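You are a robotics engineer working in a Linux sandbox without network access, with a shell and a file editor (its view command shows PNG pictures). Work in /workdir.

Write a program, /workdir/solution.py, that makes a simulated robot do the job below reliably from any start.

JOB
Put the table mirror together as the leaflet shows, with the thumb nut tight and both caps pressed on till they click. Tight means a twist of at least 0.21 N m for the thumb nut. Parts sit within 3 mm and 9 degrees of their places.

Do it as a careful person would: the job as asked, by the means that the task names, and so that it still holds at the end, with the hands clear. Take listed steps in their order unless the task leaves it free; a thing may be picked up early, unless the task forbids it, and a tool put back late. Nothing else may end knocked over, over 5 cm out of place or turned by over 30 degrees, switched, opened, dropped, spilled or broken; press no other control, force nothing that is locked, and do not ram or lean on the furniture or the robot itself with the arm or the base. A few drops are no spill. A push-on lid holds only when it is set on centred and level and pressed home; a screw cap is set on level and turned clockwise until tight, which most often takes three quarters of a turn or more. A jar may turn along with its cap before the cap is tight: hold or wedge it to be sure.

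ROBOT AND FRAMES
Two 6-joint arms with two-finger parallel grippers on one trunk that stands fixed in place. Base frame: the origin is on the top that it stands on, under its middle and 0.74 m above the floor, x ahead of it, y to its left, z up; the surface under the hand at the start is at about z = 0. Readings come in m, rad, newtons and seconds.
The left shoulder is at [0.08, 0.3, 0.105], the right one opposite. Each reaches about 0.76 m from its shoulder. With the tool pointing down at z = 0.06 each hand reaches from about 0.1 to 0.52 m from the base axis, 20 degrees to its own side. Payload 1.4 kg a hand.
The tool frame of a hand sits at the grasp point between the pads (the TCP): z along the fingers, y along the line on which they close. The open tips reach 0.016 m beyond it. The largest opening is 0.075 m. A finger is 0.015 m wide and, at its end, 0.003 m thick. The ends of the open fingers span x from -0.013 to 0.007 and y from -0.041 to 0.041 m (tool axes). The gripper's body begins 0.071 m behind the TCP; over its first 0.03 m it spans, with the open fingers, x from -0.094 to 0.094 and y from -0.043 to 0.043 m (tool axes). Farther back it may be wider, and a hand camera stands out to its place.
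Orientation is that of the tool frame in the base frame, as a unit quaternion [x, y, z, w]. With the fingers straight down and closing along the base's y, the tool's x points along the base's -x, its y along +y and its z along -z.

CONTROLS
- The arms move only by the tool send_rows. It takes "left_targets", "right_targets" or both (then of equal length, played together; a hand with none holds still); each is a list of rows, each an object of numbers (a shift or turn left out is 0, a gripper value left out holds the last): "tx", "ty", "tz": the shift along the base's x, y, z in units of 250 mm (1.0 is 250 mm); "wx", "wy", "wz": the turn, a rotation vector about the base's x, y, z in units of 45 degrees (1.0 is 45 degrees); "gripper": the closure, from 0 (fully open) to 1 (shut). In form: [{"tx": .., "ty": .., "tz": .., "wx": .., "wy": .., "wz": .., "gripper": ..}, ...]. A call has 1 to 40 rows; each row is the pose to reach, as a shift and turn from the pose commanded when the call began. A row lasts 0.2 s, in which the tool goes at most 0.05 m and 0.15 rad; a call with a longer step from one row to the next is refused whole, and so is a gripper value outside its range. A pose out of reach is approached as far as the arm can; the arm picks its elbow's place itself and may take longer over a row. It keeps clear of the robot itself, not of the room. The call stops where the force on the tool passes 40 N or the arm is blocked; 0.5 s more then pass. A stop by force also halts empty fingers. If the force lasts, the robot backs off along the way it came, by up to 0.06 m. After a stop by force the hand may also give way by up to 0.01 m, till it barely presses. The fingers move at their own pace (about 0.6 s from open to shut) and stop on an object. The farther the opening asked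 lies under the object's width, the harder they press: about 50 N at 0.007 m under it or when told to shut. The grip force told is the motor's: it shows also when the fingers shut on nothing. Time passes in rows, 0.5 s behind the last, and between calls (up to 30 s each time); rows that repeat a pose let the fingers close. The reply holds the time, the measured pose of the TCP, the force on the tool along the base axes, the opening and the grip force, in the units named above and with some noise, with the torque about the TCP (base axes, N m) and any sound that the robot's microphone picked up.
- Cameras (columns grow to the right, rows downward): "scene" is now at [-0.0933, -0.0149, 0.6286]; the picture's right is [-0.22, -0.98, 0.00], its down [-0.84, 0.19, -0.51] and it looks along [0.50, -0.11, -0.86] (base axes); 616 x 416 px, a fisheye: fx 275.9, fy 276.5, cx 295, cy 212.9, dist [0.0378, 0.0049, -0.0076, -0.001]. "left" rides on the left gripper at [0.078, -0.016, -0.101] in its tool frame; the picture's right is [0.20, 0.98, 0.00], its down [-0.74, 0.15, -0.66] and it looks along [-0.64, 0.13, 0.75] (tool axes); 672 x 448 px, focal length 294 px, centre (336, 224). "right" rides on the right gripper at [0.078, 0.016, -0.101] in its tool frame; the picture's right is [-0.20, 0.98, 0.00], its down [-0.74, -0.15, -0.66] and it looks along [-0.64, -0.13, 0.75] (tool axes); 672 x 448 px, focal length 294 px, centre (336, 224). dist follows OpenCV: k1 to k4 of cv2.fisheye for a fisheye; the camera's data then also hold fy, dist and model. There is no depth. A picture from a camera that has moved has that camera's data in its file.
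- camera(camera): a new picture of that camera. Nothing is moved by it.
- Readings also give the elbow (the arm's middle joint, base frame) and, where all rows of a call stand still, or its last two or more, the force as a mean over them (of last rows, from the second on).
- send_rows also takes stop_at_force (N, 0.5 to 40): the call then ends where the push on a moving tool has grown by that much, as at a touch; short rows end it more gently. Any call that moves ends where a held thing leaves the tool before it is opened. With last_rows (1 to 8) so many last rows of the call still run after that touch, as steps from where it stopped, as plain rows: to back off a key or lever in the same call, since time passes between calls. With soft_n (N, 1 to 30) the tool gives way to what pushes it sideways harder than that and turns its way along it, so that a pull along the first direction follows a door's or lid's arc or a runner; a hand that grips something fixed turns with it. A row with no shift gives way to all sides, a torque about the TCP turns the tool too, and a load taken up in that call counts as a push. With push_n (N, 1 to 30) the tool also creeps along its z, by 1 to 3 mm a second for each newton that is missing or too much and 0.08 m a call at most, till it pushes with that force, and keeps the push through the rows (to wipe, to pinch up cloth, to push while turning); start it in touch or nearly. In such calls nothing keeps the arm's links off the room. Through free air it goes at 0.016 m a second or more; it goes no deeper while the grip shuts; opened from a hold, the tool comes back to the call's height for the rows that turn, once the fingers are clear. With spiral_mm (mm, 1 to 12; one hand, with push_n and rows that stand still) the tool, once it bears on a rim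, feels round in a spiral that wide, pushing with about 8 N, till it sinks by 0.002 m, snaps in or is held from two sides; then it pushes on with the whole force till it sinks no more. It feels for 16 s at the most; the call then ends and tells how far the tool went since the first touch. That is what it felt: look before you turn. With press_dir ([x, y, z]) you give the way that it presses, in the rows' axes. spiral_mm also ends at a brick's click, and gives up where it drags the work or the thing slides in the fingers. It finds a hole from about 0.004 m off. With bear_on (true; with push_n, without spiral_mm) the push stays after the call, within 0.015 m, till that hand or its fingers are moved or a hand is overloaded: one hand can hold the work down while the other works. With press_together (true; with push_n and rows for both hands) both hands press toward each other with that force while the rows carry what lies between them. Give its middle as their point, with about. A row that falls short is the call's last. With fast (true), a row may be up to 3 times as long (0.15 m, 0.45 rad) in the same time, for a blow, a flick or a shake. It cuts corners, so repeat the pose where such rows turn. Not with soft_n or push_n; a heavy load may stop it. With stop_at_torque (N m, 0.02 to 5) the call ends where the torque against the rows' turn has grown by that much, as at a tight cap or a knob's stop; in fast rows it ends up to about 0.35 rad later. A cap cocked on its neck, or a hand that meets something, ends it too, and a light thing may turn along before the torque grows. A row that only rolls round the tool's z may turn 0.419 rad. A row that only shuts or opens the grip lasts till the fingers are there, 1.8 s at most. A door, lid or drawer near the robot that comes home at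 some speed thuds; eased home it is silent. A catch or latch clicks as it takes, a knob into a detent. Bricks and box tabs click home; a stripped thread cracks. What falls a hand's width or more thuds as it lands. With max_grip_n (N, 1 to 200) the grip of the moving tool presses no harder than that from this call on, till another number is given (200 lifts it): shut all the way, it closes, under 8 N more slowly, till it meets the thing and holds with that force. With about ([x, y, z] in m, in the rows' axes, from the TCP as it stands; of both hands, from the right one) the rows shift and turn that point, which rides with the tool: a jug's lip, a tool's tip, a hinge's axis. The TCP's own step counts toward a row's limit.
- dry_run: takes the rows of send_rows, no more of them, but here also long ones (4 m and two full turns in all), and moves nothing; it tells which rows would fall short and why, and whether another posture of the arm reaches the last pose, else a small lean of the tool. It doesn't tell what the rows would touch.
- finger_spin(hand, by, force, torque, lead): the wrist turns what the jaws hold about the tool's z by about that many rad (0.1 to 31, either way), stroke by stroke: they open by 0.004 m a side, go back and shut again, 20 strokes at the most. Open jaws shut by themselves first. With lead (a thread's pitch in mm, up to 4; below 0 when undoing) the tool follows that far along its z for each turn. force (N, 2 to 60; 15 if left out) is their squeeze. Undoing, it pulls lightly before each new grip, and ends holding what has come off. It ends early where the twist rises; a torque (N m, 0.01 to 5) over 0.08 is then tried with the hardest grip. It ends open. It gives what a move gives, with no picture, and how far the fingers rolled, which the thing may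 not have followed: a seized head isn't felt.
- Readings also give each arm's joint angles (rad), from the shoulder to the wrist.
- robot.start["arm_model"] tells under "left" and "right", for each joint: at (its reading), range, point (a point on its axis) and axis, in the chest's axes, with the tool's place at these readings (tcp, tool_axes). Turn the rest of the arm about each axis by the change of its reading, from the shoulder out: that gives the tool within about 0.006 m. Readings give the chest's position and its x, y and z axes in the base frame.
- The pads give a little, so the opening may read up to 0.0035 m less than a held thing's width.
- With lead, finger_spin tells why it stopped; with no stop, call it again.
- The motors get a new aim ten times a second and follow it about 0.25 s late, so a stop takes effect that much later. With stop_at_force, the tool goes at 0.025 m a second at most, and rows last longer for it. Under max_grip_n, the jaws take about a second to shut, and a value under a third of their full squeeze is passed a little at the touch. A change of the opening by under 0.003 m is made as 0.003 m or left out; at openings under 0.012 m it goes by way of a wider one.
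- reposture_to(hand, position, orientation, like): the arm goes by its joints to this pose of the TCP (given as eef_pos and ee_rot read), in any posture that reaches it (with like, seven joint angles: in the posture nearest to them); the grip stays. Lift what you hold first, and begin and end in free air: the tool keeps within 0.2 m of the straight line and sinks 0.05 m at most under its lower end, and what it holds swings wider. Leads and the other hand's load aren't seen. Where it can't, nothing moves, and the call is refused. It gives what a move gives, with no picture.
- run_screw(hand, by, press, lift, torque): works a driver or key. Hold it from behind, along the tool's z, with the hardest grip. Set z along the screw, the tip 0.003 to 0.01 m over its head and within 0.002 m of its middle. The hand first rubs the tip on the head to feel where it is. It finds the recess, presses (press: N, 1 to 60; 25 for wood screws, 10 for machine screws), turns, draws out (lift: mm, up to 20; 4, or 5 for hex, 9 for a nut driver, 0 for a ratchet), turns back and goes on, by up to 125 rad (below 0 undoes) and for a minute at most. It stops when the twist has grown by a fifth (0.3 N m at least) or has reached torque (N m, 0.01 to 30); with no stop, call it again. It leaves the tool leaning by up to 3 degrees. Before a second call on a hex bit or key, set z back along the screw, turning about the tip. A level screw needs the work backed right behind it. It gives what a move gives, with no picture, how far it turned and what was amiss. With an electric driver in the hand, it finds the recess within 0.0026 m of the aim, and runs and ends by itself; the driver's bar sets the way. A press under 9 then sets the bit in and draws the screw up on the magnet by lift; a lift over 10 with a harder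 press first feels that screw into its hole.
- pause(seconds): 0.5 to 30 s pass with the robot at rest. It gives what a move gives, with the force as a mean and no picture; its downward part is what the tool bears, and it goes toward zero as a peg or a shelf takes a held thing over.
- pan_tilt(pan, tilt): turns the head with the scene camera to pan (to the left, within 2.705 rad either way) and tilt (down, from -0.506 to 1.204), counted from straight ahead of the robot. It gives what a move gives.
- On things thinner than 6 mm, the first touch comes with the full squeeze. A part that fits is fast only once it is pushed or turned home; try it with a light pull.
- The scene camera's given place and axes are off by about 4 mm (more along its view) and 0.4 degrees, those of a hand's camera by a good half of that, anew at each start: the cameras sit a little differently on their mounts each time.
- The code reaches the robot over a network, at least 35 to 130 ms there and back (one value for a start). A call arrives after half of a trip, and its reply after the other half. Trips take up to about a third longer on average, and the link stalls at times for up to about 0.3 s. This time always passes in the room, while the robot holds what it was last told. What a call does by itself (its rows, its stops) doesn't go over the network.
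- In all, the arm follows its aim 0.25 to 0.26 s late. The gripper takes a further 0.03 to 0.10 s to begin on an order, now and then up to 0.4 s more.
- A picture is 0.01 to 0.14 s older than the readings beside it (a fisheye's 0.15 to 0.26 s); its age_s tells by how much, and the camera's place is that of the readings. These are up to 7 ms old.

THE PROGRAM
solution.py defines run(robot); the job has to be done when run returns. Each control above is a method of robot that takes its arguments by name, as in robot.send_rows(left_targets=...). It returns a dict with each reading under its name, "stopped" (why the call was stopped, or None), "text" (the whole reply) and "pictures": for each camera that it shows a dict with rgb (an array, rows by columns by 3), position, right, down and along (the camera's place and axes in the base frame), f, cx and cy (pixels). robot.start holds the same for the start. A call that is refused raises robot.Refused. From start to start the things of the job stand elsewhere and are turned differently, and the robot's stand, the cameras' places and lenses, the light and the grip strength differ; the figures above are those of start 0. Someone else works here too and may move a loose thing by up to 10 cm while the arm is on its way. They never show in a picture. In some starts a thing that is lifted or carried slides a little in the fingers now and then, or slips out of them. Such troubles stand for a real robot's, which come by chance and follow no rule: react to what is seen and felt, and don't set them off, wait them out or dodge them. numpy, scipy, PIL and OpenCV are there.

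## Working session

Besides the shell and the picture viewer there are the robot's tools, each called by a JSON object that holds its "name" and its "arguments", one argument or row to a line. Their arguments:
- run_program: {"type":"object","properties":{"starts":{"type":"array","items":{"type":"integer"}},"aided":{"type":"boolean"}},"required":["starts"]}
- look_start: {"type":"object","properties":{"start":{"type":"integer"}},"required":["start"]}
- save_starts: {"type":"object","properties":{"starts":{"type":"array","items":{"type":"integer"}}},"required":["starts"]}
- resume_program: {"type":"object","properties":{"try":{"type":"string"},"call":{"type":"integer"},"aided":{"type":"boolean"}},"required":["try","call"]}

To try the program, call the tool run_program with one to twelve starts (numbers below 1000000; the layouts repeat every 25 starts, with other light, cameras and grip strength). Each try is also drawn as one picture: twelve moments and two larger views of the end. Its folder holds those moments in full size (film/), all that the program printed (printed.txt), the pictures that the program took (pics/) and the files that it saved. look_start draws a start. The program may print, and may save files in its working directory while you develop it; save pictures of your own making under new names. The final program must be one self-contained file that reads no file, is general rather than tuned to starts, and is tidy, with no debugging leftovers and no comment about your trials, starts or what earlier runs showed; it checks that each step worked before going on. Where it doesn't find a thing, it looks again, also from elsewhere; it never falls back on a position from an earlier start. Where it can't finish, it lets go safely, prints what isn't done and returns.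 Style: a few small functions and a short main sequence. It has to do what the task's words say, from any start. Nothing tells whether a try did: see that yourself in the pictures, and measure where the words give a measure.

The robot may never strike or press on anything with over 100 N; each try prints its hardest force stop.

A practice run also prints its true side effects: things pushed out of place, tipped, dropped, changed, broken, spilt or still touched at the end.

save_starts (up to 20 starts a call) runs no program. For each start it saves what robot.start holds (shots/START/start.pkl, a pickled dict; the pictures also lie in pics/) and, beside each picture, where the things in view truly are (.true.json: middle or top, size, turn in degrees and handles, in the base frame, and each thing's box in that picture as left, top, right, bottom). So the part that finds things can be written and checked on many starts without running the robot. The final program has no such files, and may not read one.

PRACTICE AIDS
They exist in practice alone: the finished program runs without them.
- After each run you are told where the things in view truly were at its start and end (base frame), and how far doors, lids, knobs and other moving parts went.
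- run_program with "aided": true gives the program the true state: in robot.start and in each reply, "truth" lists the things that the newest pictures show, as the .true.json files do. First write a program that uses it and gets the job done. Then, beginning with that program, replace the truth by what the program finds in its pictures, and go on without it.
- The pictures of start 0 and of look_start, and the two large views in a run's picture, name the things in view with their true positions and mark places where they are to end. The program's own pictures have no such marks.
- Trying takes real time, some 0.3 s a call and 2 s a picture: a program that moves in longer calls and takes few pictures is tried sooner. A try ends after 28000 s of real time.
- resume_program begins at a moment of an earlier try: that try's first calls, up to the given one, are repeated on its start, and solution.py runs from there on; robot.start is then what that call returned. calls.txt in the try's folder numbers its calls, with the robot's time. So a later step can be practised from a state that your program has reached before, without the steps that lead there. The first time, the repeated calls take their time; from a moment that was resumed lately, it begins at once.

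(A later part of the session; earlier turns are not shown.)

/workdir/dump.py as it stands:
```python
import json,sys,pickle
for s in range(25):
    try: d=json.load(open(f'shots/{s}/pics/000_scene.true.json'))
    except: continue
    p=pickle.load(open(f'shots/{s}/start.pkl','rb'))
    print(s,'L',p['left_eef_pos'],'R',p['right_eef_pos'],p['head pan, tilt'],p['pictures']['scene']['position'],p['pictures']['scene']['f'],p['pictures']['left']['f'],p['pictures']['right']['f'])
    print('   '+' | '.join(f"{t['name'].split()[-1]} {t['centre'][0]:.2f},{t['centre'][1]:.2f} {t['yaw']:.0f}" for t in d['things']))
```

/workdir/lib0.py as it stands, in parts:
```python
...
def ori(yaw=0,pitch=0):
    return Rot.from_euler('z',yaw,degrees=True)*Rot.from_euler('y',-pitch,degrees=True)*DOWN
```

{"name": "run_program", "arguments": {
  "starts": [5],
  "aided": true
}}

```text
start 5: the program ran to its end; ended at 11 s after 13 calls; force stops 0; side effects: tm post0 is still touched; picture: runs/004_start5/film.png
truly, at the start (base frame, m): mirror foot middle [0.315, 0.068, 0.044], turned 157.0 degrees; cream column middle [0.457, 0.033, 0.025], turned 91.0 degrees; crossbar middle [0.21, 0.377, 0.016], turned 160.0 degrees; forked post middle [0.391, 0.253, 0.059], turned -90.0 degrees; forked post middle [0.396, 0.187, 0.059], turned -90.0 degrees; round mirror middle [0.396, -0.24, 0.08], turned -90.0 degrees; thumb nut middle [0.348, -0.072, 0.008], turned 11.0 degrees; post cap middle [0.323, -0.126, 0.009], turned -134.0 degrees; post cap middle [0.194, 0.116, 0.009], turned -33.0 degrees; leaflet middle [0.636, 0.029, 0.133], turned -92.0 degrees
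truly, at the end (base frame, m): mirror foot middle [0.315, 0.068, 0.044], turned 157.0 degrees; cream column middle [0.477, 0.054, 0.013], turned 135.0 degrees; crossbar middle [0.21, 0.377, 0.016], turned 160.0 degrees; forked post middle [0.391, 0.253, 0.059], turned -90.0 degrees; forked post middle [0.396, 0.187, 0.059], turned -90.0 degrees; round mirror middle [0.396, -0.24, 0.08], turned -90.0 degrees; thumb nut middle [0.348, -0.072, 0.008], turned 11.0 degrees; post cap middle [0.323, -0.126, 0.009], turned -134.0 degrees; post cap middle [0.194, 0.116, 0.009], turned -33.0 degrees; leaflet middle [0.636, 0.029, 0.133], turned -92.0 degrees
eft_eef_pos', 'left_ee_rot', 'left_ft_force', 'left_moment', 'left_grip_width', 'left_finger_force', 'left_joint angles', 'left_elbow', 'right_eef_pos', 'right_ee_rot', 'right_ft_force', 'right_moment', 'right_grip_width', 'right_finger_force', 'right_joint angles', 'right_elbow', 'right hand out of reach, approached as far as the arm can', "right joints allow a turn about the tool's z of", 'chest position', 'chest axes', 'head pan, tilt', 'truth', 'pictures'])
right go [ 0.52 -0.09  0.29] err [ -17.8  -12.2 -104.8] rot [1.  0.2 1.2] F [-2.5, -1.7, -1.2] None []
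right go [ 0.47 -0.09  0.18] err [ -31.4  -19.  -121.7] rot [-1.7  5.1  0.9] F [4.4, 1.1, -1.2] None []
right go [0.52 0.03 0.29] err [ -33.6  -51.6 -137.7] rot [ 1.8 -0.9  1. ] F [-0.7, -0.9, 0.9] None []
right go [0.47 0.03 0.18] err [ -47.7  -64.8 -155.5] rot [-2.3  3.8  0.7] F [3.2, 2.5, -0.6] None []
right go [0.52 0.15 0.29] err [ -49.1  -96.5 -181.7] rot [ 3.5 -2.5  1. ] F [-0.4, -0.6, -0.4] None []
right go [0.47 0.15 0.18] err [ -57.2 -127.  -160.5] rot [-3.1  0.2  0.1] F [-0.3, -5.0, 12.4] None []
taken
[{'name': 'mirror foot', 'centre': [0.315, 0.068, 0.044], 'size': [0.143, 0.11, 0.087], 'yaw': 157.0, 'tilt': 0, 'foot_top_z': [0.0, 0.087]}, {'name': 'cream column', 'centre': [0.477, 0.054, 0.013], 'size': [0.026, 0.026, 0.05], 'yaw': 135.0, 'tilt': 90, 'foot_top_z': [-0.005, 0.031]}, {'name': 'crossbar', 'centre': [0.21, 0.377, 0.016], 'size': [0.183, 0.023, 0.032], 'yaw': 160.0, 'tilt': 0, 'foot_top_z': [0.0, 0.032]}, {'name': 'forked post', 'centre': [0.391, 0.253, 0.059], 'size': [0.016, 0.016, 0.102], 'yaw': -90.0, 'tilt': 7, 'foot_top_z': [0.008, 0.111]}, {'name': 'forked post', 'centre': [0.396, 0.187, 0.059], 'size': [0.016, 0.016, 0.102], 'yaw': -90.0, 'tilt': 0, 'foot_top_z': [0.008, 0.11]}, {'name': 'round mirror', 'centre': [0.396, -0.24, 0.08], 'size': [0.174, 0.012, 0.135], 'yaw': -90.0, 'tilt': 0, 'foot_top_z': [0.013, 0.148]}, {'name': 'thumb nut', 'centre': [0.348, -0.072, 0.008], 'size': [0.03, 0.03, 0.015], 'yaw': 11.0, 'tilt': 0, 'foot_top_z': [0.0, 0.015]}, {'name': 'post cap', 'centre': [0.323, -0.126, 0.009], 'size': [0.023, 0.023, 0.018], 'yaw': -134.0, 'tilt': 0, 'foot_top_z': [0.0, 0.018]}, {'name': 'post cap', 'centre': [0.194, 0.116, 0.009], 'size': [0.023, 0.023, 0.018], 'yaw': -33.0, 'tilt': 0, 'foot_top_z': [0.0, 0.018]}, {'name':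 'leaflet', 'centre': [0.636, 0.029, 0.133], 'size': [0.42, 0.193, 0.265], 'yaw': -92.0, 'tilt': 0, 'foot_top_z': [0.0, 0.265]}]
```

```bash
cd /workdir; cat runs/004_start5/printed.txt | cut -c1-900 | head -60; cat runs/004_start5/calls.txt; ls runs/004_start5/*
```

```text
dict_keys(['stopped', 'text', 't', 'left_eef_pos', 'left_ee_rot', 'left_ft_force', 'left_moment', 'left_grip_width', 'left_finger_force', 'left_joint angles', 'left_elbow', 'right_eef_pos', 'right_ee_rot', 'right_ft_force', 'right_moment', 'right_grip_width', 'right_finger_force', 'right_joint angles', 'right_elbow', 'chest position', 'chest axes', 'head pan, tilt', 'truth', 'pictures', 'arm_model'])
['Refused', 'start']
right go [ 0.32 -0.29  0.28] err [  -5.8   -4.3 -104.5] rot [-0.  -1.6  0.2] F [-2.3, -0.4, -1.4] None []
t: 1.0
left_eef_pos: [0.3993, 0.2945, 0.1258]
left_ee_rot: [-0.003, 1.0, -0.006, -0.004]
left_ft_force: [0.1, -0.5, -1.0]
left_moment: [0.0, 0.03, 0.01]
left_grip_width: 0.0749
left_finger_force: 0.1
left_joint angles: [0.009, 0.445, 0.0, 1.278, 1.426, 1.559, 0.014]
left_elbow: [0.194, 0.299, 0.3429]
right_eef_pos: [0.3142, -0.2943, 0.1755]
right_ee_rot: [0.002, 1.0, 0.004, 0.007]
right_ft_force: [-2.3, -0.4, -1.4]
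right_moment: [0.01, 0.03, 0.04]
right_grip_width: 0.0749
right_finger_force: 0.0
right_joint angles: [0.014, 0.105, 0.0, 1.513, 1.511, 1.562, 0.016]
right_elbow: [0.1072, -0.299, 0.368]
right hand out of reach, approached as far as the arm can: row 2 (row 2: joint 4 at its end (1 is at the shoulder); short by 0.027 m and 0.0 rad)
right joints allow a turn about the tool's z of: [2.094, -2.094]
chest position: [-0.0001, -0.0, 0.1052]
chest axes: [[1.0, 0.0, 0.0], [0.0, 1.0, 0.0], [0.0, 0.0, 1.0]]
head pan, tilt: [-0.031, 1.145]
dict_keys(['stopped', 'text', 't', 'left_eef_pos', 'left_ee_rot', 'left_ft_force', 'left_moment', 'left_grip_width', 'left_finger_force', 'left_joint angles', 'left_elbow', 'right_eef_pos', 'right_ee_rot', 'right_ft_force', 'right_moment', 'right_grip_width', 'right_finger_force', 'right_joint angles', 'right_elbow', 'right hand out of reach, approached as far as the arm can', "right joints allow a turn about the tool's z of", 'chest position', 'chest axes', 'head pan, tilt', 'truth', 'pictures'])
right go [ 0.52 -0.09  0.29] err [ -17.8  -12.2 -104.8] rot [1.  0.2 1.2] F [-2.5, -1.7, -1.2] None []
right go [ 0.47 -0.09  0.18] err [ -31.4  -19.  -121.7] rot [-1.7  5.1  0.9] F [4.4, 1.1, -1.2] None []
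right go [0.52 0.03 0.29] err [ -33.6  -51.6 -137.7] rot [ 1.8 -0.9  1. ] F [-0.7, -0.9, 0.9] None []
right go [0.47 0.03 0.18] err [ -47.7  -64.8 -155.5] rot [-2.3  3.8  0.7] F [3.2, 2.5, -0.6] None []
right go [0.52 0.15 0.29] err [ -49.1  -96.5 -181.7] rot [ 3.5 -2.5  1. ] F [-0.4, -0.6, -0.4] None []
right go [0.47 0.15 0.18] err [ -57.2 -127.  -160.5] rot [-3.1  0.2  0.1] F [-0.3, -5.0, 12.4] None []
taken
[{'name': 'mirror foot', 'centre': [0.315, 0.068, 0.044], 'size': [0.143, 0.11, 0.087], 'yaw': 157.0, 'tilt': 0, 'foot_top_z': [0.0, 0.087]}, {'name': 'cream column', 'centre': [0.477, 0.054, 0.013], 'size': [0.026, 0.026, 0.05], 'yaw': 135.0, 'tilt': 90, 'foot_top_z': [-0.005, 0.031]}, {'name': 'crossbar', 'centre': [0.21, 0.377, 0.016], 'size': [0.183, 0.023, 0.032], 'yaw': 160.0, 'tilt': 0, 'foot_top_z': [0.0, 0.032]}, {'name': 'forked post', 'centre': [0.391, 0.253, 0.059], 'size': [0.016, 0.016, 0.102], 'yaw': -90.0, 'tilt': 7, 'foot_top_z': [0.008, 0.111]}, {'name': 'forked post', 'centre': [0.396, 0.187, 0.059], 'size': [0.016, 0.016, 0.102], 'yaw': -90.0, 'tilt': 0, 'foot_top_z': [0.008, 0.11]}, {'name': 'round mirror', 'centre': [0.396, -0.24, 0.08], 'size': [0.174, 0.012, 0.135], 'yaw': -90.0, 'tilt': 0, 'foot_top_z': [0.013, 0.148]}, {'name': 'thumb nut', 'centre': [0.348, -0.
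1 1.0 s send_rows
2 3.3 s send_rows
3 3.4 s camera
4 4.9 s send_rows
5 5.0 s camera
6 6.5 s send_rows
7 6.6 s camera
8 8.1 s send_rows
9 8.2 s camera
10 9.5 s send_rows
11 9.7 s camera
12 11.1 s send_rows
13 11.3 s camera
runs/004_start5/calls.txt
runs/004_start5/film.png
runs/004_start5/printed.txt
runs/004_start5/solution.py

runs/004_start5/film:
00_0s.png
01_0s.png
02_5s.png
03_5s.png
04_5s.png
05_5s.png
06_11s.png
07_11s.png
08_11s.png
09_11s.png
10_11s.png
11_11s.png

runs/004_start5/pics:
000_left.json
000_left.png
000_right.json
000_right.png
000_scene.json
000_scene.png
003_right.json
003_right.png
005_right.json
005_right.png
008_right.json
008_right.png
010_right.json
010_right.png
012_right.json
012_right.png
015_right.json
015_right.png
```

View /workdir/runs/004_start5/film.png

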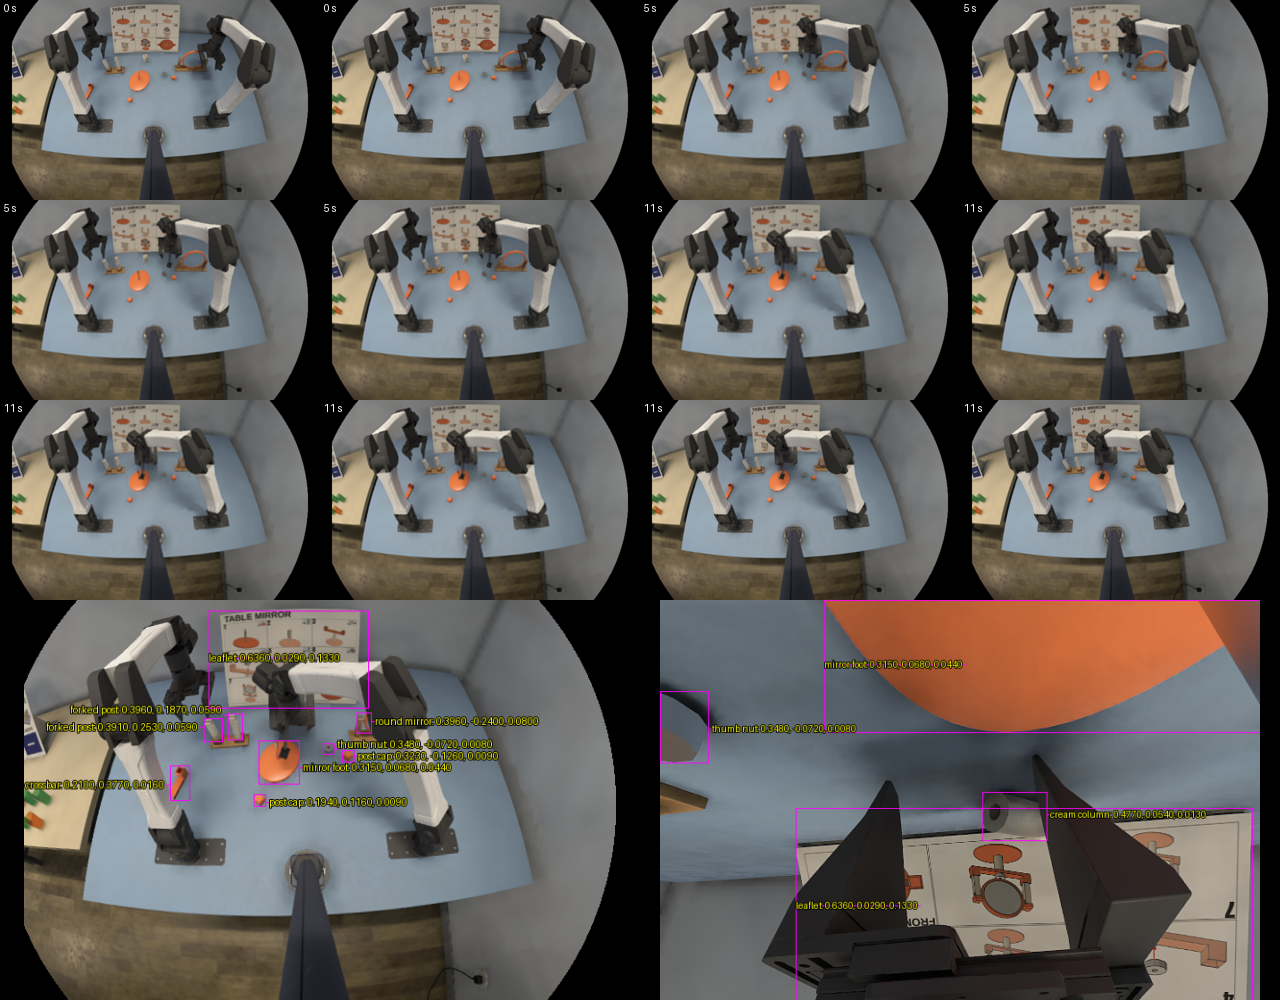

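```bash
cd /workdir; cat > kin.py <<'E'
import numpy as np, pickle
from scipy.spatial.transform import Rotation as Rot
def rv(w):
    return Rot.from_rotvec(w).as_matrix()
class Kin:
    def __init__(s,start,side):
        m=start['arm_model'][side]; k=[0,1,3,4,5,6]
        s.q0=np.array(m['at'])[k]; s.lim=np.array(m['range'])[k]
        c=np.array(start['chest position'])
        s.pt=np.array(m['point'])[k]+c; s.ax=np.array(m['axis'])[k]; s.ax/=np.linalg.norm(s.ax,axis=1)[:,None]
        s.p0=np.array(m['tcp'])+c; s.R0=Rot.from_matrix(np.array(m['tool_axes']).T).as_matrix()
    def fk(s,q,jac=False):
        R=np.eye(3); t=np.zeros(3); P=[];Ax=[]
        for i in range(6):
            P.append(R@s.pt[i]+t); Ax.append(R@s.ax[i])
            Ri=rv(s.ax[i]*(q[i]-s.q0[i])); t=t+R@(s.pt[i]-Ri@s.pt[i]); R=R@Ri
        p=R@s.p0+t; Rt=R@s.R0
        if jac:
            P=np.array(P);Ax=np.array(Ax)
            return p,Rt,np.vstack([np.cross(Ax,p-P).T,Ax.T]),P
        return p,Rt
    def ik(s,p,R,q=None):
        q=np.array(s.q0 if q is None else q)
        for it in range(60):
            pp,RR,J,_=s.fk(q,True)
            e=np.r_[p-pp,Rot.from_matrix(R@RR.T).as_rotvec()]
            if np.abs(e).max()<1e-5: break
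            dq=np.linalg.solve(J.T@J+1e-5*np.eye(6),J.T@e); q=q+dq*min(1,0.4/np.abs(dq).max())
        ok=np.abs(e).max()<1e-3
        return q,(min((q-s.lim[:,0]).min(),(s.lim[:,1]-q).min()) if ok else -9)
E
python3 - <<'E'
from kin import *
from lib0 import ori
np.set_printoptions(precision=4,suppress=True,linewidth=150)
st=pickle.load(open('shots/5/start.pkl','rb'))
for side in ('left','right'):
    K=Kin(st,side)
    p,R,J,P=K.fk(np.array([0,0,np.pi/2,np.pi/2,np.pi/2,0]),True)
    print(p,R,P,J[3:].T,sep='\n')
    print(K.fk(K.q0)[0],st[side+'_eef_pos'])
for pitch in (0,10,20,30,45,60,90):
    out=[]
    for r in np.arange(0.1,0.72,0.05):
        zs=[z for z in np.arange(0,0.6,0.01) if K.ik(np.array([0.06+r,-0.3,z]),ori(0,pitch).as_matrix(),[0,0.5,1.3,1.0,1.57,0])[1]>0.02]
        out.append(f"{r:.2f}:{min(zs):.2f}-{max(zs):.2f}" if zs else f"{r:.2f}:-")
    print(pitch,' '.join(out))
E
```

```text
[0.2809 0.3    0.1889]
[[-1.     -0.0001 -0.0001]
 [-0.0001  1.     -0.    ]
 [ 0.0001 -0.     -1.    ]]
[[0.0599 0.3    0.0643]
 [0.0799 0.3    0.1052]
 [0.0799 0.3    0.3693]
 [0.3249 0.3    0.4292]
 [0.3644 0.3001 0.3552]
 [0.3249 0.3    0.3199]]
[[ 0.      0.     -1.    ]
 [ 0.      1.      0.    ]
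 [ 0.      1.     -0.    ]
 [ 0.      1.      0.    ]
 [ 1.     -0.     -0.    ]
 [ 0.      0.0001  1.    ]]
[0.399  0.2947 0.1261] [0.3992, 0.2947, 0.1258]
[ 0.281 -0.3    0.189]
[[-1.      0.0001  0.0001]
 [ 0.0001  1.      0.    ]
 [-0.0001  0.     -1.    ]]
[[ 0.0599 -0.3     0.0643]
 [ 0.0799 -0.3     0.1052]
 [ 0.0799 -0.3     0.3693]
 [ 0.3249 -0.3     0.4293]
 [ 0.3644 -0.3     0.3552]
 [ 0.3249 -0.3     0.32  ]]
[[ 0.      0.      1.    ]
 [ 0.0001  1.      0.    ]
 [ 0.0001  1.     -0.    ]
 [ 0.0001  1.     -0.    ]
 [-1.      0.0001 -0.0001]
 [ 0.0001  0.     -1.    ]]
[ 0.3063 -0.2955  0.125 ] [0.3064, -0.2954, 0.1248]
0 0.10:0.00-0.14 0.15:0.00-0.16 0.20:0.00-0.17 0.25:0.00-0.17 0.30:0.00-0.16 0.35:0.00-0.14 0.40:0.00-0.10 0.45:0.00-0.04 0.50:- 0.55:- 0.60:- 0.65:- 0.70:-
10 0.10:0.00-0.16 0.15:0.00-0.19 0.20:0.00-0.20 0.25:0.00-0.21 0.30:0.00-0.20 0.35:0.00-0.19 0.40:0.00-0.17 0.45:0.00-0.12 0.50:0.00-0.04 0.55:- 0.60:- 0.65:- 0.70:-
20 0.10:0.00-0.18 0.15:0.00-0.22 0.20:0.00-0.24 0.25:0.00-0.25 0.30:0.00-0.25 0.35:0.00-0.24 0.40:0.00-0.22 0.45:0.00-0.19 0.50:0.00-0.13 0.55:0.00-0.03 0.60:- 0.65:- 0.70:-
30 0.10:0.00-0.21 0.15:0.00-0.26 0.20:0.00-0.28 0.25:0.00-0.29 0.30:0.00-0.30 0.35:0.00-0.29 0.40:0.00-0.28 0.45:0.00-0.25 0.50:0.00-0.20 0.55:0.00-0.13 0.60:0.00-0.01 0.65:- 0.70:-
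45 0.10:0.07-0.28 0.15:0.00-0.32 0.20:0.00-0.35 0.25:0.00-0.37 0.30:0.00-0.37 0.35:0.00-0.37 0.40:0.00-0.35 0.45:0.00-0.33 0.50:0.00-0.29 0.55:0.00-0.24 0.60:0.00-0.17 0.65:0.00-0.06 0.70:-
60 0.10:0.16-0.36 0.15:0.11-0.40 0.20:0.04-0.43 0.25:0.03-0.44 0.30:0.00-0.44 0.35:0.00-0.44 0.40:0.00-0.42 0.45:0.00-0.40 0.50:0.00-0.37 0.55:0.00-0.33 0.60:0.00-0.28 0.65:0.00-0.21 0.70:0.00-0.10
90 0.10:0.31-0.54 0.15:0.28-0.56 0.20:0.23-0.57 0.25:0.16-0.57 0.30:0.15-0.57 0.35:0.09-0.57 0.40:0.08-0.55 0.45:0.06-0.54 0.50:0.03-0.51 0.55:0.00-0.48 0.60:0.00-0.45 0.65:0.00-0.40 0.70:0.00-0.33
```

```bash
cd /workdir; (cat kin.py; cat <<'E'
DOWN=Rot.from_quat([0,1,0,0])
def ori(yaw=0,pitch=0,roll=0):
    return (Rot.from_euler('z',yaw,degrees=True)*Rot.from_euler('y',-pitch,degrees=True)*DOWN*Rot.from_euler('z',roll,degrees=True)).as_matrix()
LOG=[]
class A:
    def __init__(s,robot,side):
        s.r=robot; s.side=side; s.K=Kin(robot.start,side); s.take(robot.start)
    def take(s,o):
        s.last=o; s.p=np.array(o[s.side+'_eef_pos']); s.R=Rot.from_quat(o[s.side+'_ee_rot']).as_matrix(); s.q=np.array(o[s.side+'_joint angles'])[[0,1,3,4,5,6]]
    def go(s,p,R=None,grip=None,step=0.04,hold=0,**kw):
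        R=s.R if R is None else R; p=np.array(p,float)
        d=p-s.p; w=Rot.from_matrix(R@s.R.T).as_rotvec()
        n=max(1,int(np.ceil(max(np.linalg.norm(d)/step,np.linalg.norm(w)/0.14))))
        rows=[]; q=s.q
        for i in list(range(1,n+1))+[n]*hold:
            a=i/n
            q,m=s.K.ik(s.p+a*d,rv(a*w)@s.R,q)
            if m<0.0: print('UNREACHABLE',p,i,n,m,q); return None
            row=dict(zip(['tx','ty','tz','wx','wy','wz'],[*map(float,d*a/0.25),*map(float,w*a/(np.pi/4))]))
            if grip is not None: row['gripper']=grip
            rows.append(row)
        o=s.r.send_rows(**{s.side+'_targets':rows},**kw)
        s.take(o)
        print(s.side,'go',np.round(p,3),'err',np.round((s.p-p)*1000,1),'rot',np.round(np.degrees(Rot.from_matrix(s.R@R.T).as_rotvec()),1),'F',o[s.side+'_ft_force'],o['stopped'])
        return o
    def shot(s,name=None):
        o=s.r.camera(camera=s.side)
        LOG.append(dict(side=s.side,p=s.p,R=s.R,q=s.q,pic=o['pictures'][s.side],truth=o.get('truth'),last={k:v for k,v in s.last.items() if k!='pictures'}))
        return o
def save(): pickle.dump(LOG,open('log.pkl','wb'))
E
) > lib0.py
cat lib0.py > solution.py; cat >> solution.py <<'E'
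def run(robot):
    R=A(robot,'right'); L=A(robot,'left')
    R.go([0.3,-0.29,0.2],ori(0,20))
    R.go([0.35,-0.2,0.27],ori(0,45))
    for y in (-0.1,0.03):
      for (x,z) in ((0.55,0.23),(0.52,0.15),(0.50,0.09)):
        if y>0 and z<0.1: z=0.11
        o=R.go([x,y,z],ori(0,48))
        o=R.shot()
      R.go([0.5,y,0.23],ori(0,48))
    R.go([0.35,-0.2,0.27],ori(0,45))
    L.go([0.37,0.31,0.2],ori(0,20))
    L.go([0.4,0.25,0.26],ori(0,48))
    for (x,z) in ((0.55,0.23),(0.52,0.15),(0.51,0.10)):
        o=L.go([x,0.15,z],ori(0,48))
        o=L.shot()
    save()
E
```

```text
(no output)
```

{"name": "run_program", "arguments": {
  "starts": [5],
  "aided": true
}}

```text
start 5: the program ran to its end; ended at 22 s after 23 calls; force stops 0; side effects: none; picture: runs/005_start5/film.png
truly, at the start (base frame, m): mirror foot middle [0.315, 0.068, 0.044], turned 157.0 degrees; cream column middle [0.457, 0.033, 0.025], turned 91.0 degrees; crossbar middle [0.21, 0.377, 0.016], turned 160.0 degrees; forked post middle [0.391, 0.253, 0.059], turned -90.0 degrees; forked post middle [0.396, 0.187, 0.059], turned -90.0 degrees; round mirror middle [0.396, -0.24, 0.08], turned -90.0 degrees; thumb nut middle [0.348, -0.072, 0.008], turned 11.0 degrees; post cap middle [0.323, -0.126, 0.009], turned -134.0 degrees; post cap middle [0.194, 0.116, 0.009], turned -33.0 degrees; leaflet middle [0.636, 0.029, 0.133], turned -92.0 degrees
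truly, at the end (base frame, m): mirror foot middle [0.315, 0.068, 0.044], turned 157.0 degrees; cream column middle [0.457, 0.033, 0.025], turned 91.0 degrees; crossbar middle [0.21, 0.377, 0.016], turned 160.0 degrees; forked post middle [0.396, 0.253, 0.059], turned -90.0 degrees; forked post middle [0.396, 0.187, 0.059], turned -90.0 degrees; round mirror middle [0.396, -0.24, 0.08], turned -90.0 degrees; thumb nut middle [0.348, -0.072, 0.008], turned 11.0 degrees; post cap middle [0.323, -0.126, 0.009], turned -134.0 degrees; post cap middle [0.194, 0.116, 0.009], turned -33.0 degrees; leaflet middle [0.636, 0.029, 0.133], turned -92.0 degrees
right go [ 0.3  -0.29  0.2 ] err [-4.  0. -5.] rot [0.2 1.9 0.6] F [-0.4, -1.1, -1.3] None
right go [ 0.35 -0.2   0.27] err [-1.5 -3.  -3.5] rot [-1.   0.4  0.2] F [-0.9, -1.4, -1.7] None
right go [ 0.55 -0.1   0.23] err [3.4 1.  7.8] rot [ 1.5 -2.2 -0.5] F [-2.8, -2.4, -4.0] None
right go [ 0.52 -0.1   0.15] err [ -3.6  -0.9 -16.8] rot [-2.2  3.3  0.4] F [4.0, 2.2, 0.0] None
right go [ 0.5  -0.1   0.09] err [-1.8 -1.3 -2.2] rot [-0.6  0.6 -0.1] F [4.1, 2.7, 0.5] None
right go [ 0.5  -0.1   0.23] err [15.1  6.4 38.5] rot [ 4.5 -8.  -0.3] F [-2.1, -1.6, -1.8] None
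UNREACHABLE [0.55 0.03 0.23] 3 4 -9 [ 0.65954662  1.07124794 -0.11337333  1.42184348  2.04859737  0.47483482]
right go [0.52 0.03 0.15] err [ -8.4  -1.1 -17.5] rot [-1.5  3.8  0.9] F [-5.6, -4.2, -3.0] None
right go [0.5  0.03 0.11] err [ -8.2  -9.  -29.3] rot [-4.5  5.2 -0. ] F [3.8, 3.6, -0.8] None
UNREACHABLE [0.5  0.03 0.23] 4 4 -9 [0.76135436 0.71125993 0.62759816 1.12450494 2.10906206 0.56707678]
right go [ 0.35 -0.2   0.27] err [14.2  8.2 27.7] rot [ 4.4 -6.5 -2.8] F [-2.0, 0.0, -2.3] None
left go [0.37 0.31 0.2 ] err [-2.2 -1.9  2.7] rot [-0.4  0.9  0.5] F [2.6, 0.5, 2.2] None
left go [0.4  0.25 0.26] err [-1.8  1.  -6.1] rot [ 0.7  1.3 -1.8] F [3.2, -0.2, 2.0] None
left go [0.55 0.15 0.23] err [-1.3  3.7  1.1] rot [ 0.1 -1.9  0.4] F [-4.4, 3.2, -3.5] None
left go [0.52 0.15 0.15] err [  0.5   0.8 -14.1] rot [1.3 3.2 0.7] F [3.9, -1.3, -0.2] None
left go [0.51 0.15 0.1 ] err [-3.8  2.9  0.2] rot [0.5 1.2 0.3] F [2.3, -0.6, -0.3] None
```

```bash
cd /workdir; ls runs/005_start5/ runs/005_start5/pics | tr '\n' ' '; python3 - <<'E'
import pickle
from PIL import Image
L=pickle.load(open('/workdir/runs/005_start5/log.pkl','rb'))
im=Image.new('RGB',(672*3,448*3))
for i,l in enumerate(L):
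    im.paste(Image.fromarray(l['pic']['rgb']).rotate(180),(672*(2-i//3),448*(i%3)))
im.save('/tmp/a.png')
E
```

```text
runs/005_start5/: calls.txt film film.png log.pkl pics printed.txt solution.py  runs/005_start5/pics: 000_left.json 000_left.png 000_right.json 000_right.png 000_scene.json 000_scene.png 004_right.json 004_right.png 007_right.json 007_right.png 009_right.json 009_right.png 011_right.json 011_right.png 013_right.json 013_right.png 016_right.json 016_right.png 022_left.json 022_left.png 024_left.json 024_left.png 026_left.json 026_left.png 
```

View /tmp/a.png

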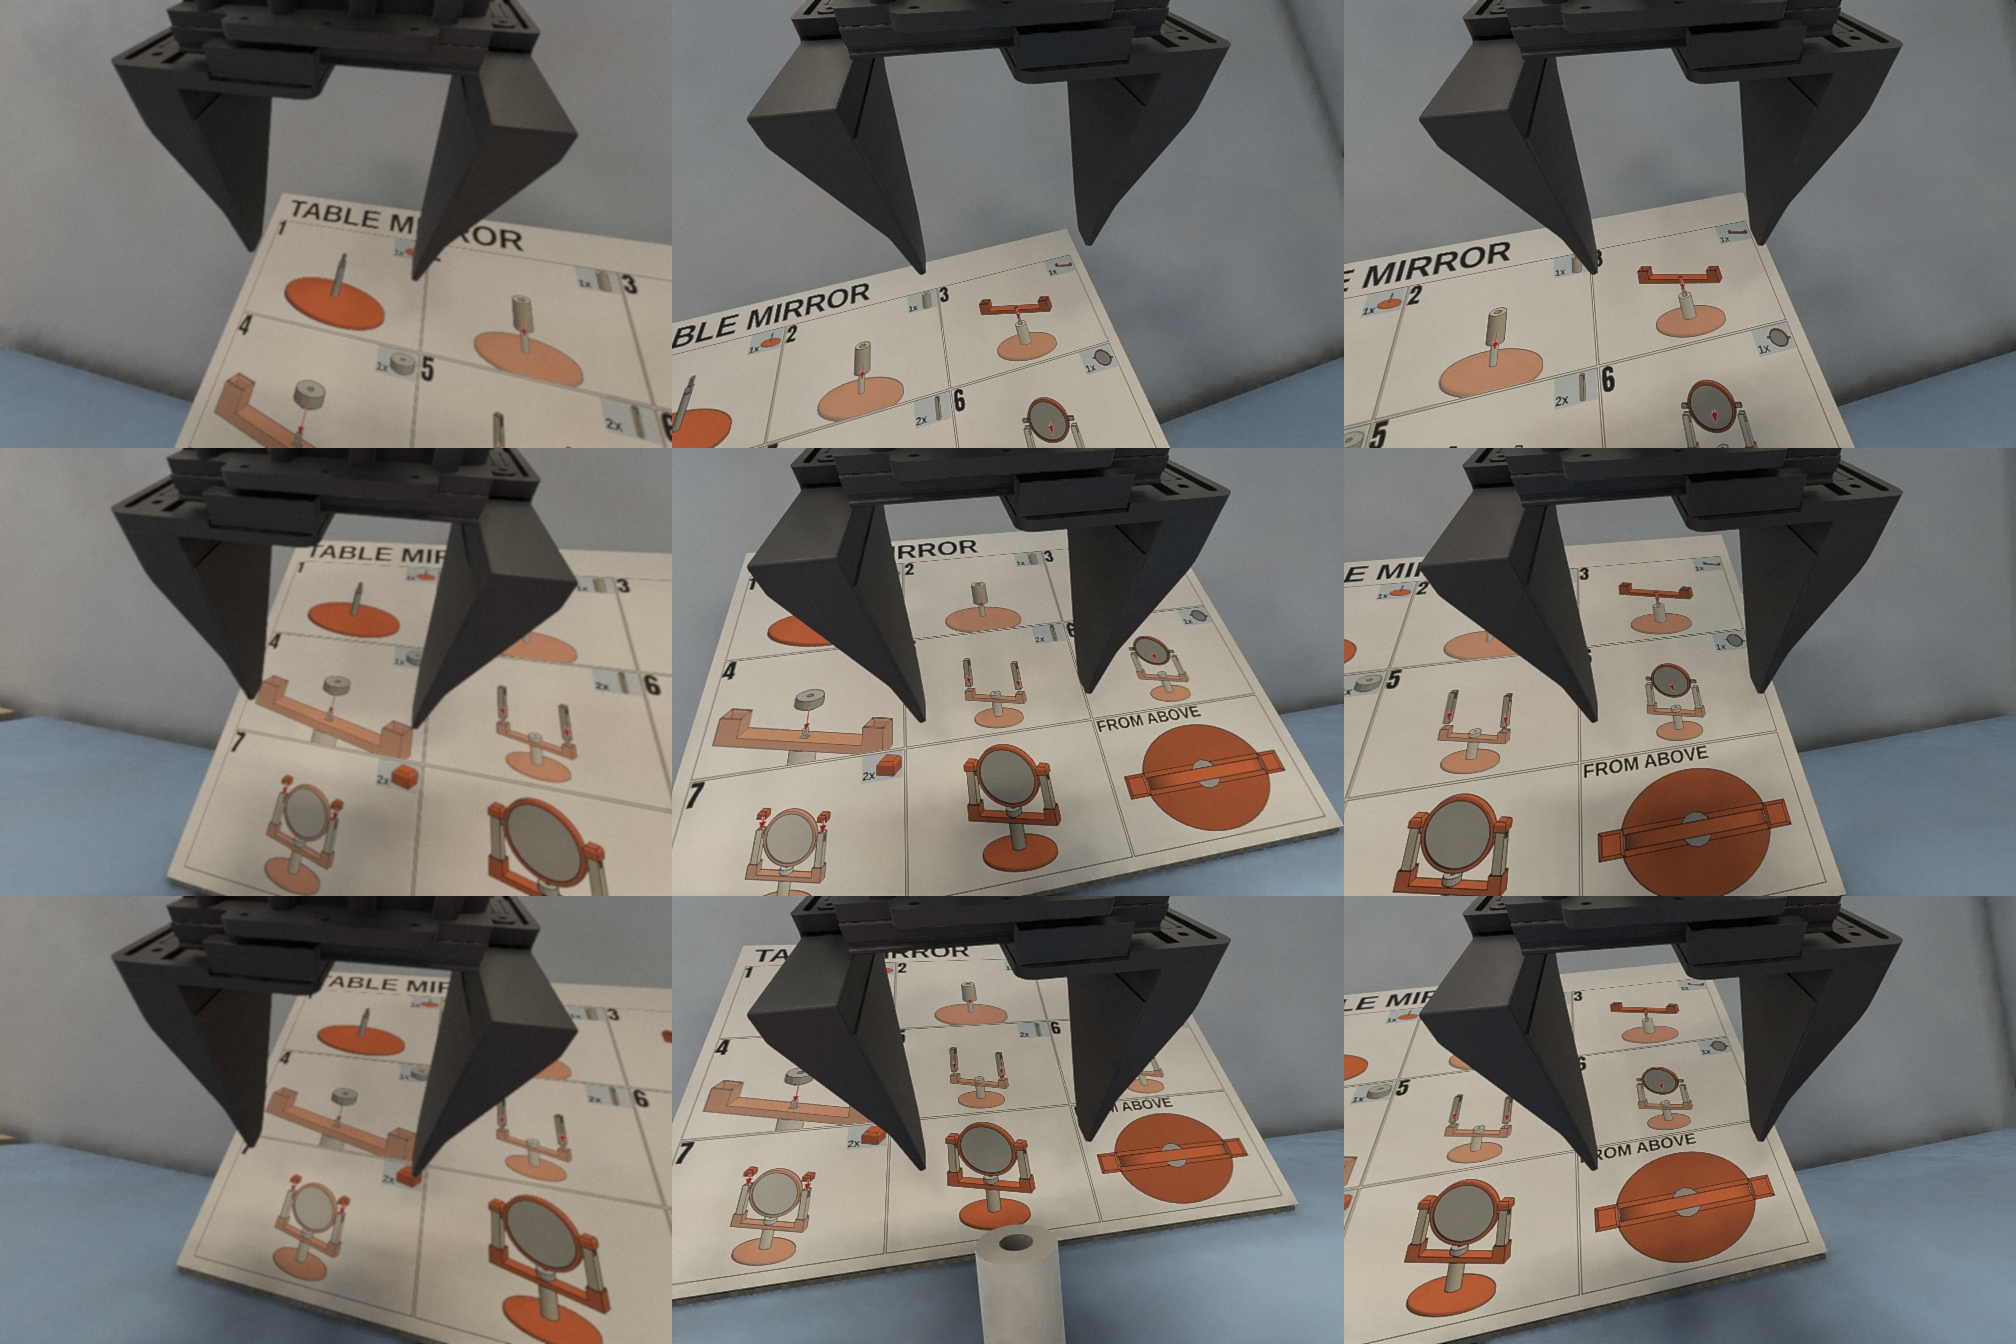

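```bash
cd /workdir; python3 - <<'E'
from PIL import Image
a=Image.open('/tmp/a.png')
boxes=[(270,230,410,350),(1620,240,1760,360),(700,670,900,790),(1420,670,1540,790),(1640,360,1780,448),(1620,640,1730,750),(1580,760,1820,896),(1380,780,1540,896),(720,790,850,896)]
im=Image.new('RGB',(1500,1260),'white')
for i,b in enumerate(boxes):
    c=a.crop(b); s=min(500/c.width,420/c.height)
    im.paste(c.resize((int(c.width*s),int(c.height*s)),Image.LANCZOS),(500*(i%3),420*(i//3)))
im.save('/tmp/b.png')
E
```

```text
(no output)
```

View /tmp/b.png

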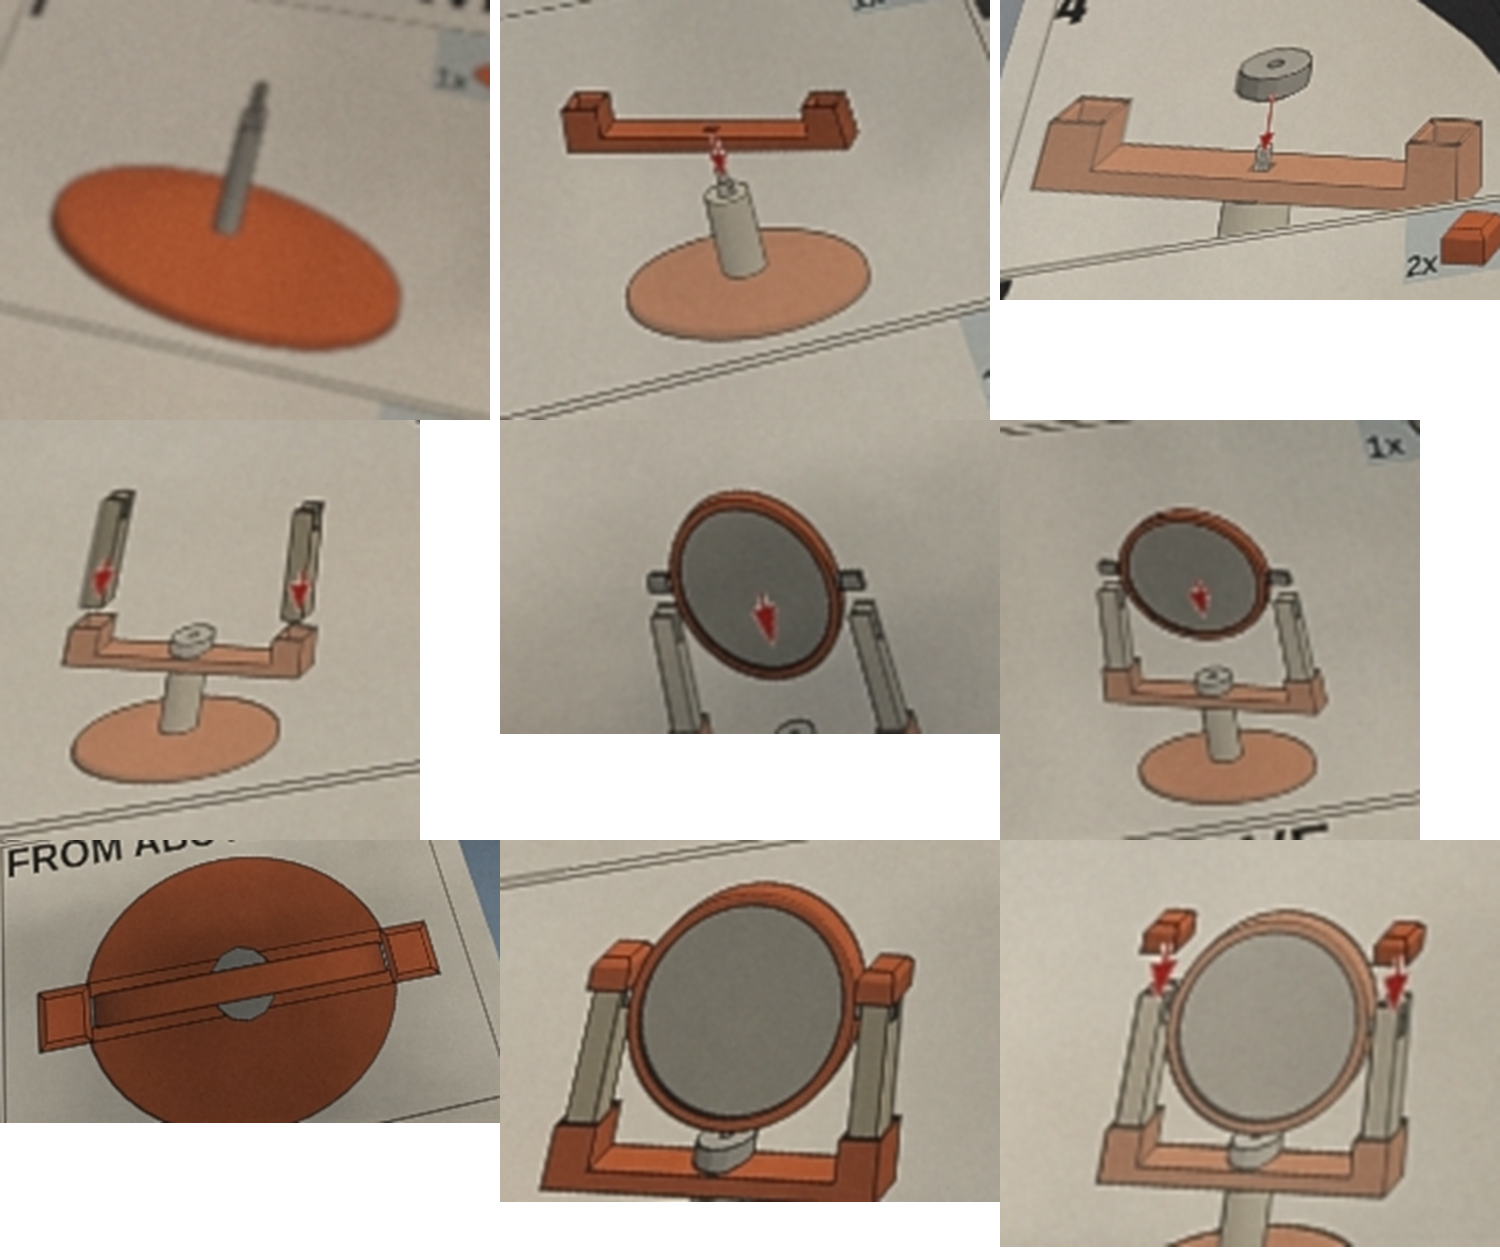

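```bash
cd /workdir
(cat kin.py; cat <<'E'
DOWN=Rot.from_quat([0,1,0,0])
def ori(yaw=0,pitch=0,roll=0):
    return (Rot.from_euler('z',yaw,degrees=True)*Rot.from_euler('y',-pitch,degrees=True)*DOWN*Rot.from_euler('z',roll,degrees=True)).as_matrix()
LOG=[];MOV=[]
class A:
    def __init__(s,robot,side):
        s.r=robot; s.side=side; s.K=Kin(robot.start,side); s.take(robot.start); s.qc=s.q.copy(); s.dir=np.zeros(6)
    def take(s,o):
        s.last=o; s.p=np.array(o[s.side+'_eef_pos']); s.R=Rot.from_quat(o[s.side+'_ee_rot']).as_matrix(); s.q=np.array(o[s.side+'_joint angles'])[[0,1,3,4,5,6]]
    def rows(s,qs,grip=None,**kw):
        p0,R0=s.K.fk(s.qc); rows=[]
        for q in qs:
            p,R=s.K.fk(q); d=p-p0; w=Rot.from_matrix(R@R0.T).as_rotvec()
            row=dict(zip(['tx','ty','tz','wx','wy','wz'],[*map(float,d/0.25),*map(float,w/(np.pi/4))]))
            if grip is not None: row['gripper']=grip
            rows.append(row)
        o=s.r.send_rows(**{s.side+'_targets':rows},**kw)
        q_before=s.q; s.take(o); 
        MOV.append(dict(side=s.side,qc0=s.qc,qs=np.array(qs),q0=q_before,q=s.q,p=s.p,R=s.R,F=o[s.side+'_ft_force'],M=o[s.side+'_moment'],t=o['t'],stopped=o['stopped'],text=o['text']))
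        s.qc=np.array(qs[-1])
        if o['stopped'] or 'out of reach' in o['text']: print('!!',o['stopped'],o['text'])
        return o
    def goq(s,q,hold=0,step=0.035,**kw):
        for n in range(1,41):
            qs=[s.qc+(q-s.qc)*i/n for i in range(n+1)]; P=[s.K.fk(x) for x in qs]
            if all(np.linalg.norm(a[0]-b[0])<step and Rot.from_matrix(a[1]@b[1].T).magnitude()<0.14 for a,b in zip(P,P[1:])): break
        return s.rows(qs[1:]+[q]*hold,**kw)
    def go(s,p,R,**kw):
        q,m=s.K.ik(np.array(p),R,s.qc)
        if m<0.01: print('UNREACHABLE',p,m,q); return
        return s.goq(q,**kw)
    def shot(s,name=None):
        o=s.r.camera(camera=s.side); s.take(o) if s.side+'_eef_pos' in o else None
        LOG.append(dict(side=s.side,name=name,p=s.p,R=s.R,q=s.q,qc=s.qc,pic=o['pictures'][s.side],truth=o.get('truth'),last={k:v for k,v in s.last.items() if k!='pictures'}))
        return o
def save(): pickle.dump(LOG,open('log.pkl','wb')); pickle.dump(MOV,open('mov.pkl','wb'))
E
) > lib0.py
cat lib0.py > solution.py; cat >> solution.py <<'E'
def run(robot):
    R=A(robot,'right')
    R.go([0.3,-0.29,0.2],ori(0,20))
    R.go([0.33,-0.29,0.25],ori(0,45))
    qm=R.qc.copy(); rng=np.random.default_rng(0)
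    for k in range(25):
        q=qm+rng.uniform(-1,1,6)*[0.4,0.15,0.15,0.2,0.4,1.0]
        if R.K.fk(q)[0][2]<0.2: continue
        R.goq(q,hold=rng.integers(0,2)*3)
        o=robot.pause(seconds=1.0); R.take(o); MOV[-1]['q_later']=R.q
        d=rng.choice([-1,1],6)*0.008
        for j in range(8):
            R.goq(R.qc+d)
    save()
    print(robot.camera(camera='right').keys())
E
```

```text
(no output)
```

{"name": "run_program", "arguments": {
  "starts": [5,30],
  "aided": true
}}

```text
start 5: the program ran to its end; ended at 227 s after 203 calls; force stops 0; side effects: tm post0 is still touched; picture: runs/006_start5/film.png
truly, at the start (base frame, m): mirror foot middle [0.315, 0.068, 0.044], turned 157.0 degrees; cream column middle [0.457, 0.033, 0.025], turned 91.0 degrees; crossbar middle [0.21, 0.377, 0.016], turned 160.0 degrees; forked post middle [0.391, 0.253, 0.059], turned -90.0 degrees; forked post middle [0.396, 0.187, 0.059], turned -90.0 degrees; round mirror middle [0.396, -0.24, 0.08], turned -90.0 degrees; thumb nut middle [0.348, -0.072, 0.008], turned 11.0 degrees; post cap middle [0.323, -0.126, 0.009], turned -134.0 degrees; post cap middle [0.194, 0.116, 0.009], turned -33.0 degrees; leaflet middle [0.636, 0.029, 0.133], turned -92.0 degrees
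truly, at the end (base frame, m): mirror foot middle [0.315, 0.068, 0.044], turned 157.0 degrees; cream column middle [0.457, 0.033, 0.025], turned 91.0 degrees; crossbar middle [0.21, 0.377, 0.016], turned 160.0 degrees; forked post middle [0.391, 0.253, 0.059], turned -90.0 degrees; forked post middle [0.396, 0.187, 0.059], turned -90.0 degrees; round mirror middle [0.396, -0.24, 0.08], turned -90.0 degrees; thumb nut middle [0.348, -0.072, 0.008], turned 11.0 degrees; post cap middle [0.323, -0.126, 0.009], turned -134.0 degrees; post cap middle [0.194, 0.116, 0.009], turned -33.0 degrees; leaflet middle [0.636, 0.029, 0.133], turned -92.0 degrees
dict_keys(['stopped', 'text', 'taken', 'truth', 'pictures'])

start 30: the program ran to its end; ended at 206 s after 203 calls; force stops 0; side effects: tm post0 is still touched; picture: runs/006_start30/film.png
truly, at the start (base frame, m): mirror foot middle [0.315, 0.068, 0.044], turned 157.0 degrees; cream column middle [0.457, 0.033, 0.025], turned 91.0 degrees; crossbar middle [0.21, 0.377, 0.016], turned 160.0 degrees; forked post middle [0.391, 0.253, 0.059], turned -90.0 degrees; forked post middle [0.396, 0.187, 0.059], turned -90.0 degrees; round mirror middle [0.396, -0.24, 0.08], turned -90.0 degrees; thumb nut middle [0.348, -0.072, 0.008], turned 11.0 degrees; post cap middle [0.323, -0.126, 0.009], turned -134.0 degrees; post cap middle [0.194, 0.116, 0.009], turned -33.0 degrees; leaflet middle [0.636, 0.029, 0.133], turned -92.0 degrees
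truly, at the end (base frame, m): mirror foot middle [0.315, 0.068, 0.044], turned 157.0 degrees; cream column middle [0.457, 0.033, 0.025], turned 91.0 degrees; crossbar middle [0.21, 0.377, 0.016], turned 160.0 degrees; forked post middle [0.391, 0.253, 0.059], turned -90.0 degrees; forked post middle [0.396, 0.187, 0.059], turned -90.0 degrees; round mirror middle [0.396, -0.24, 0.08], turned -90.0 degrees; thumb nut middle [0.348, -0.072, 0.008], turned 11.0 degrees; post cap middle [0.323, -0.126, 0.009], turned -134.0 degrees; post cap middle [0.194, 0.116, 0.009], turned -33.0 degrees; leaflet middle [0.636, 0.029, 0.133], turned -92.0 degrees
dict_keys(['stopped', 'text', 'taken', 'truth', 'pictures'])
```

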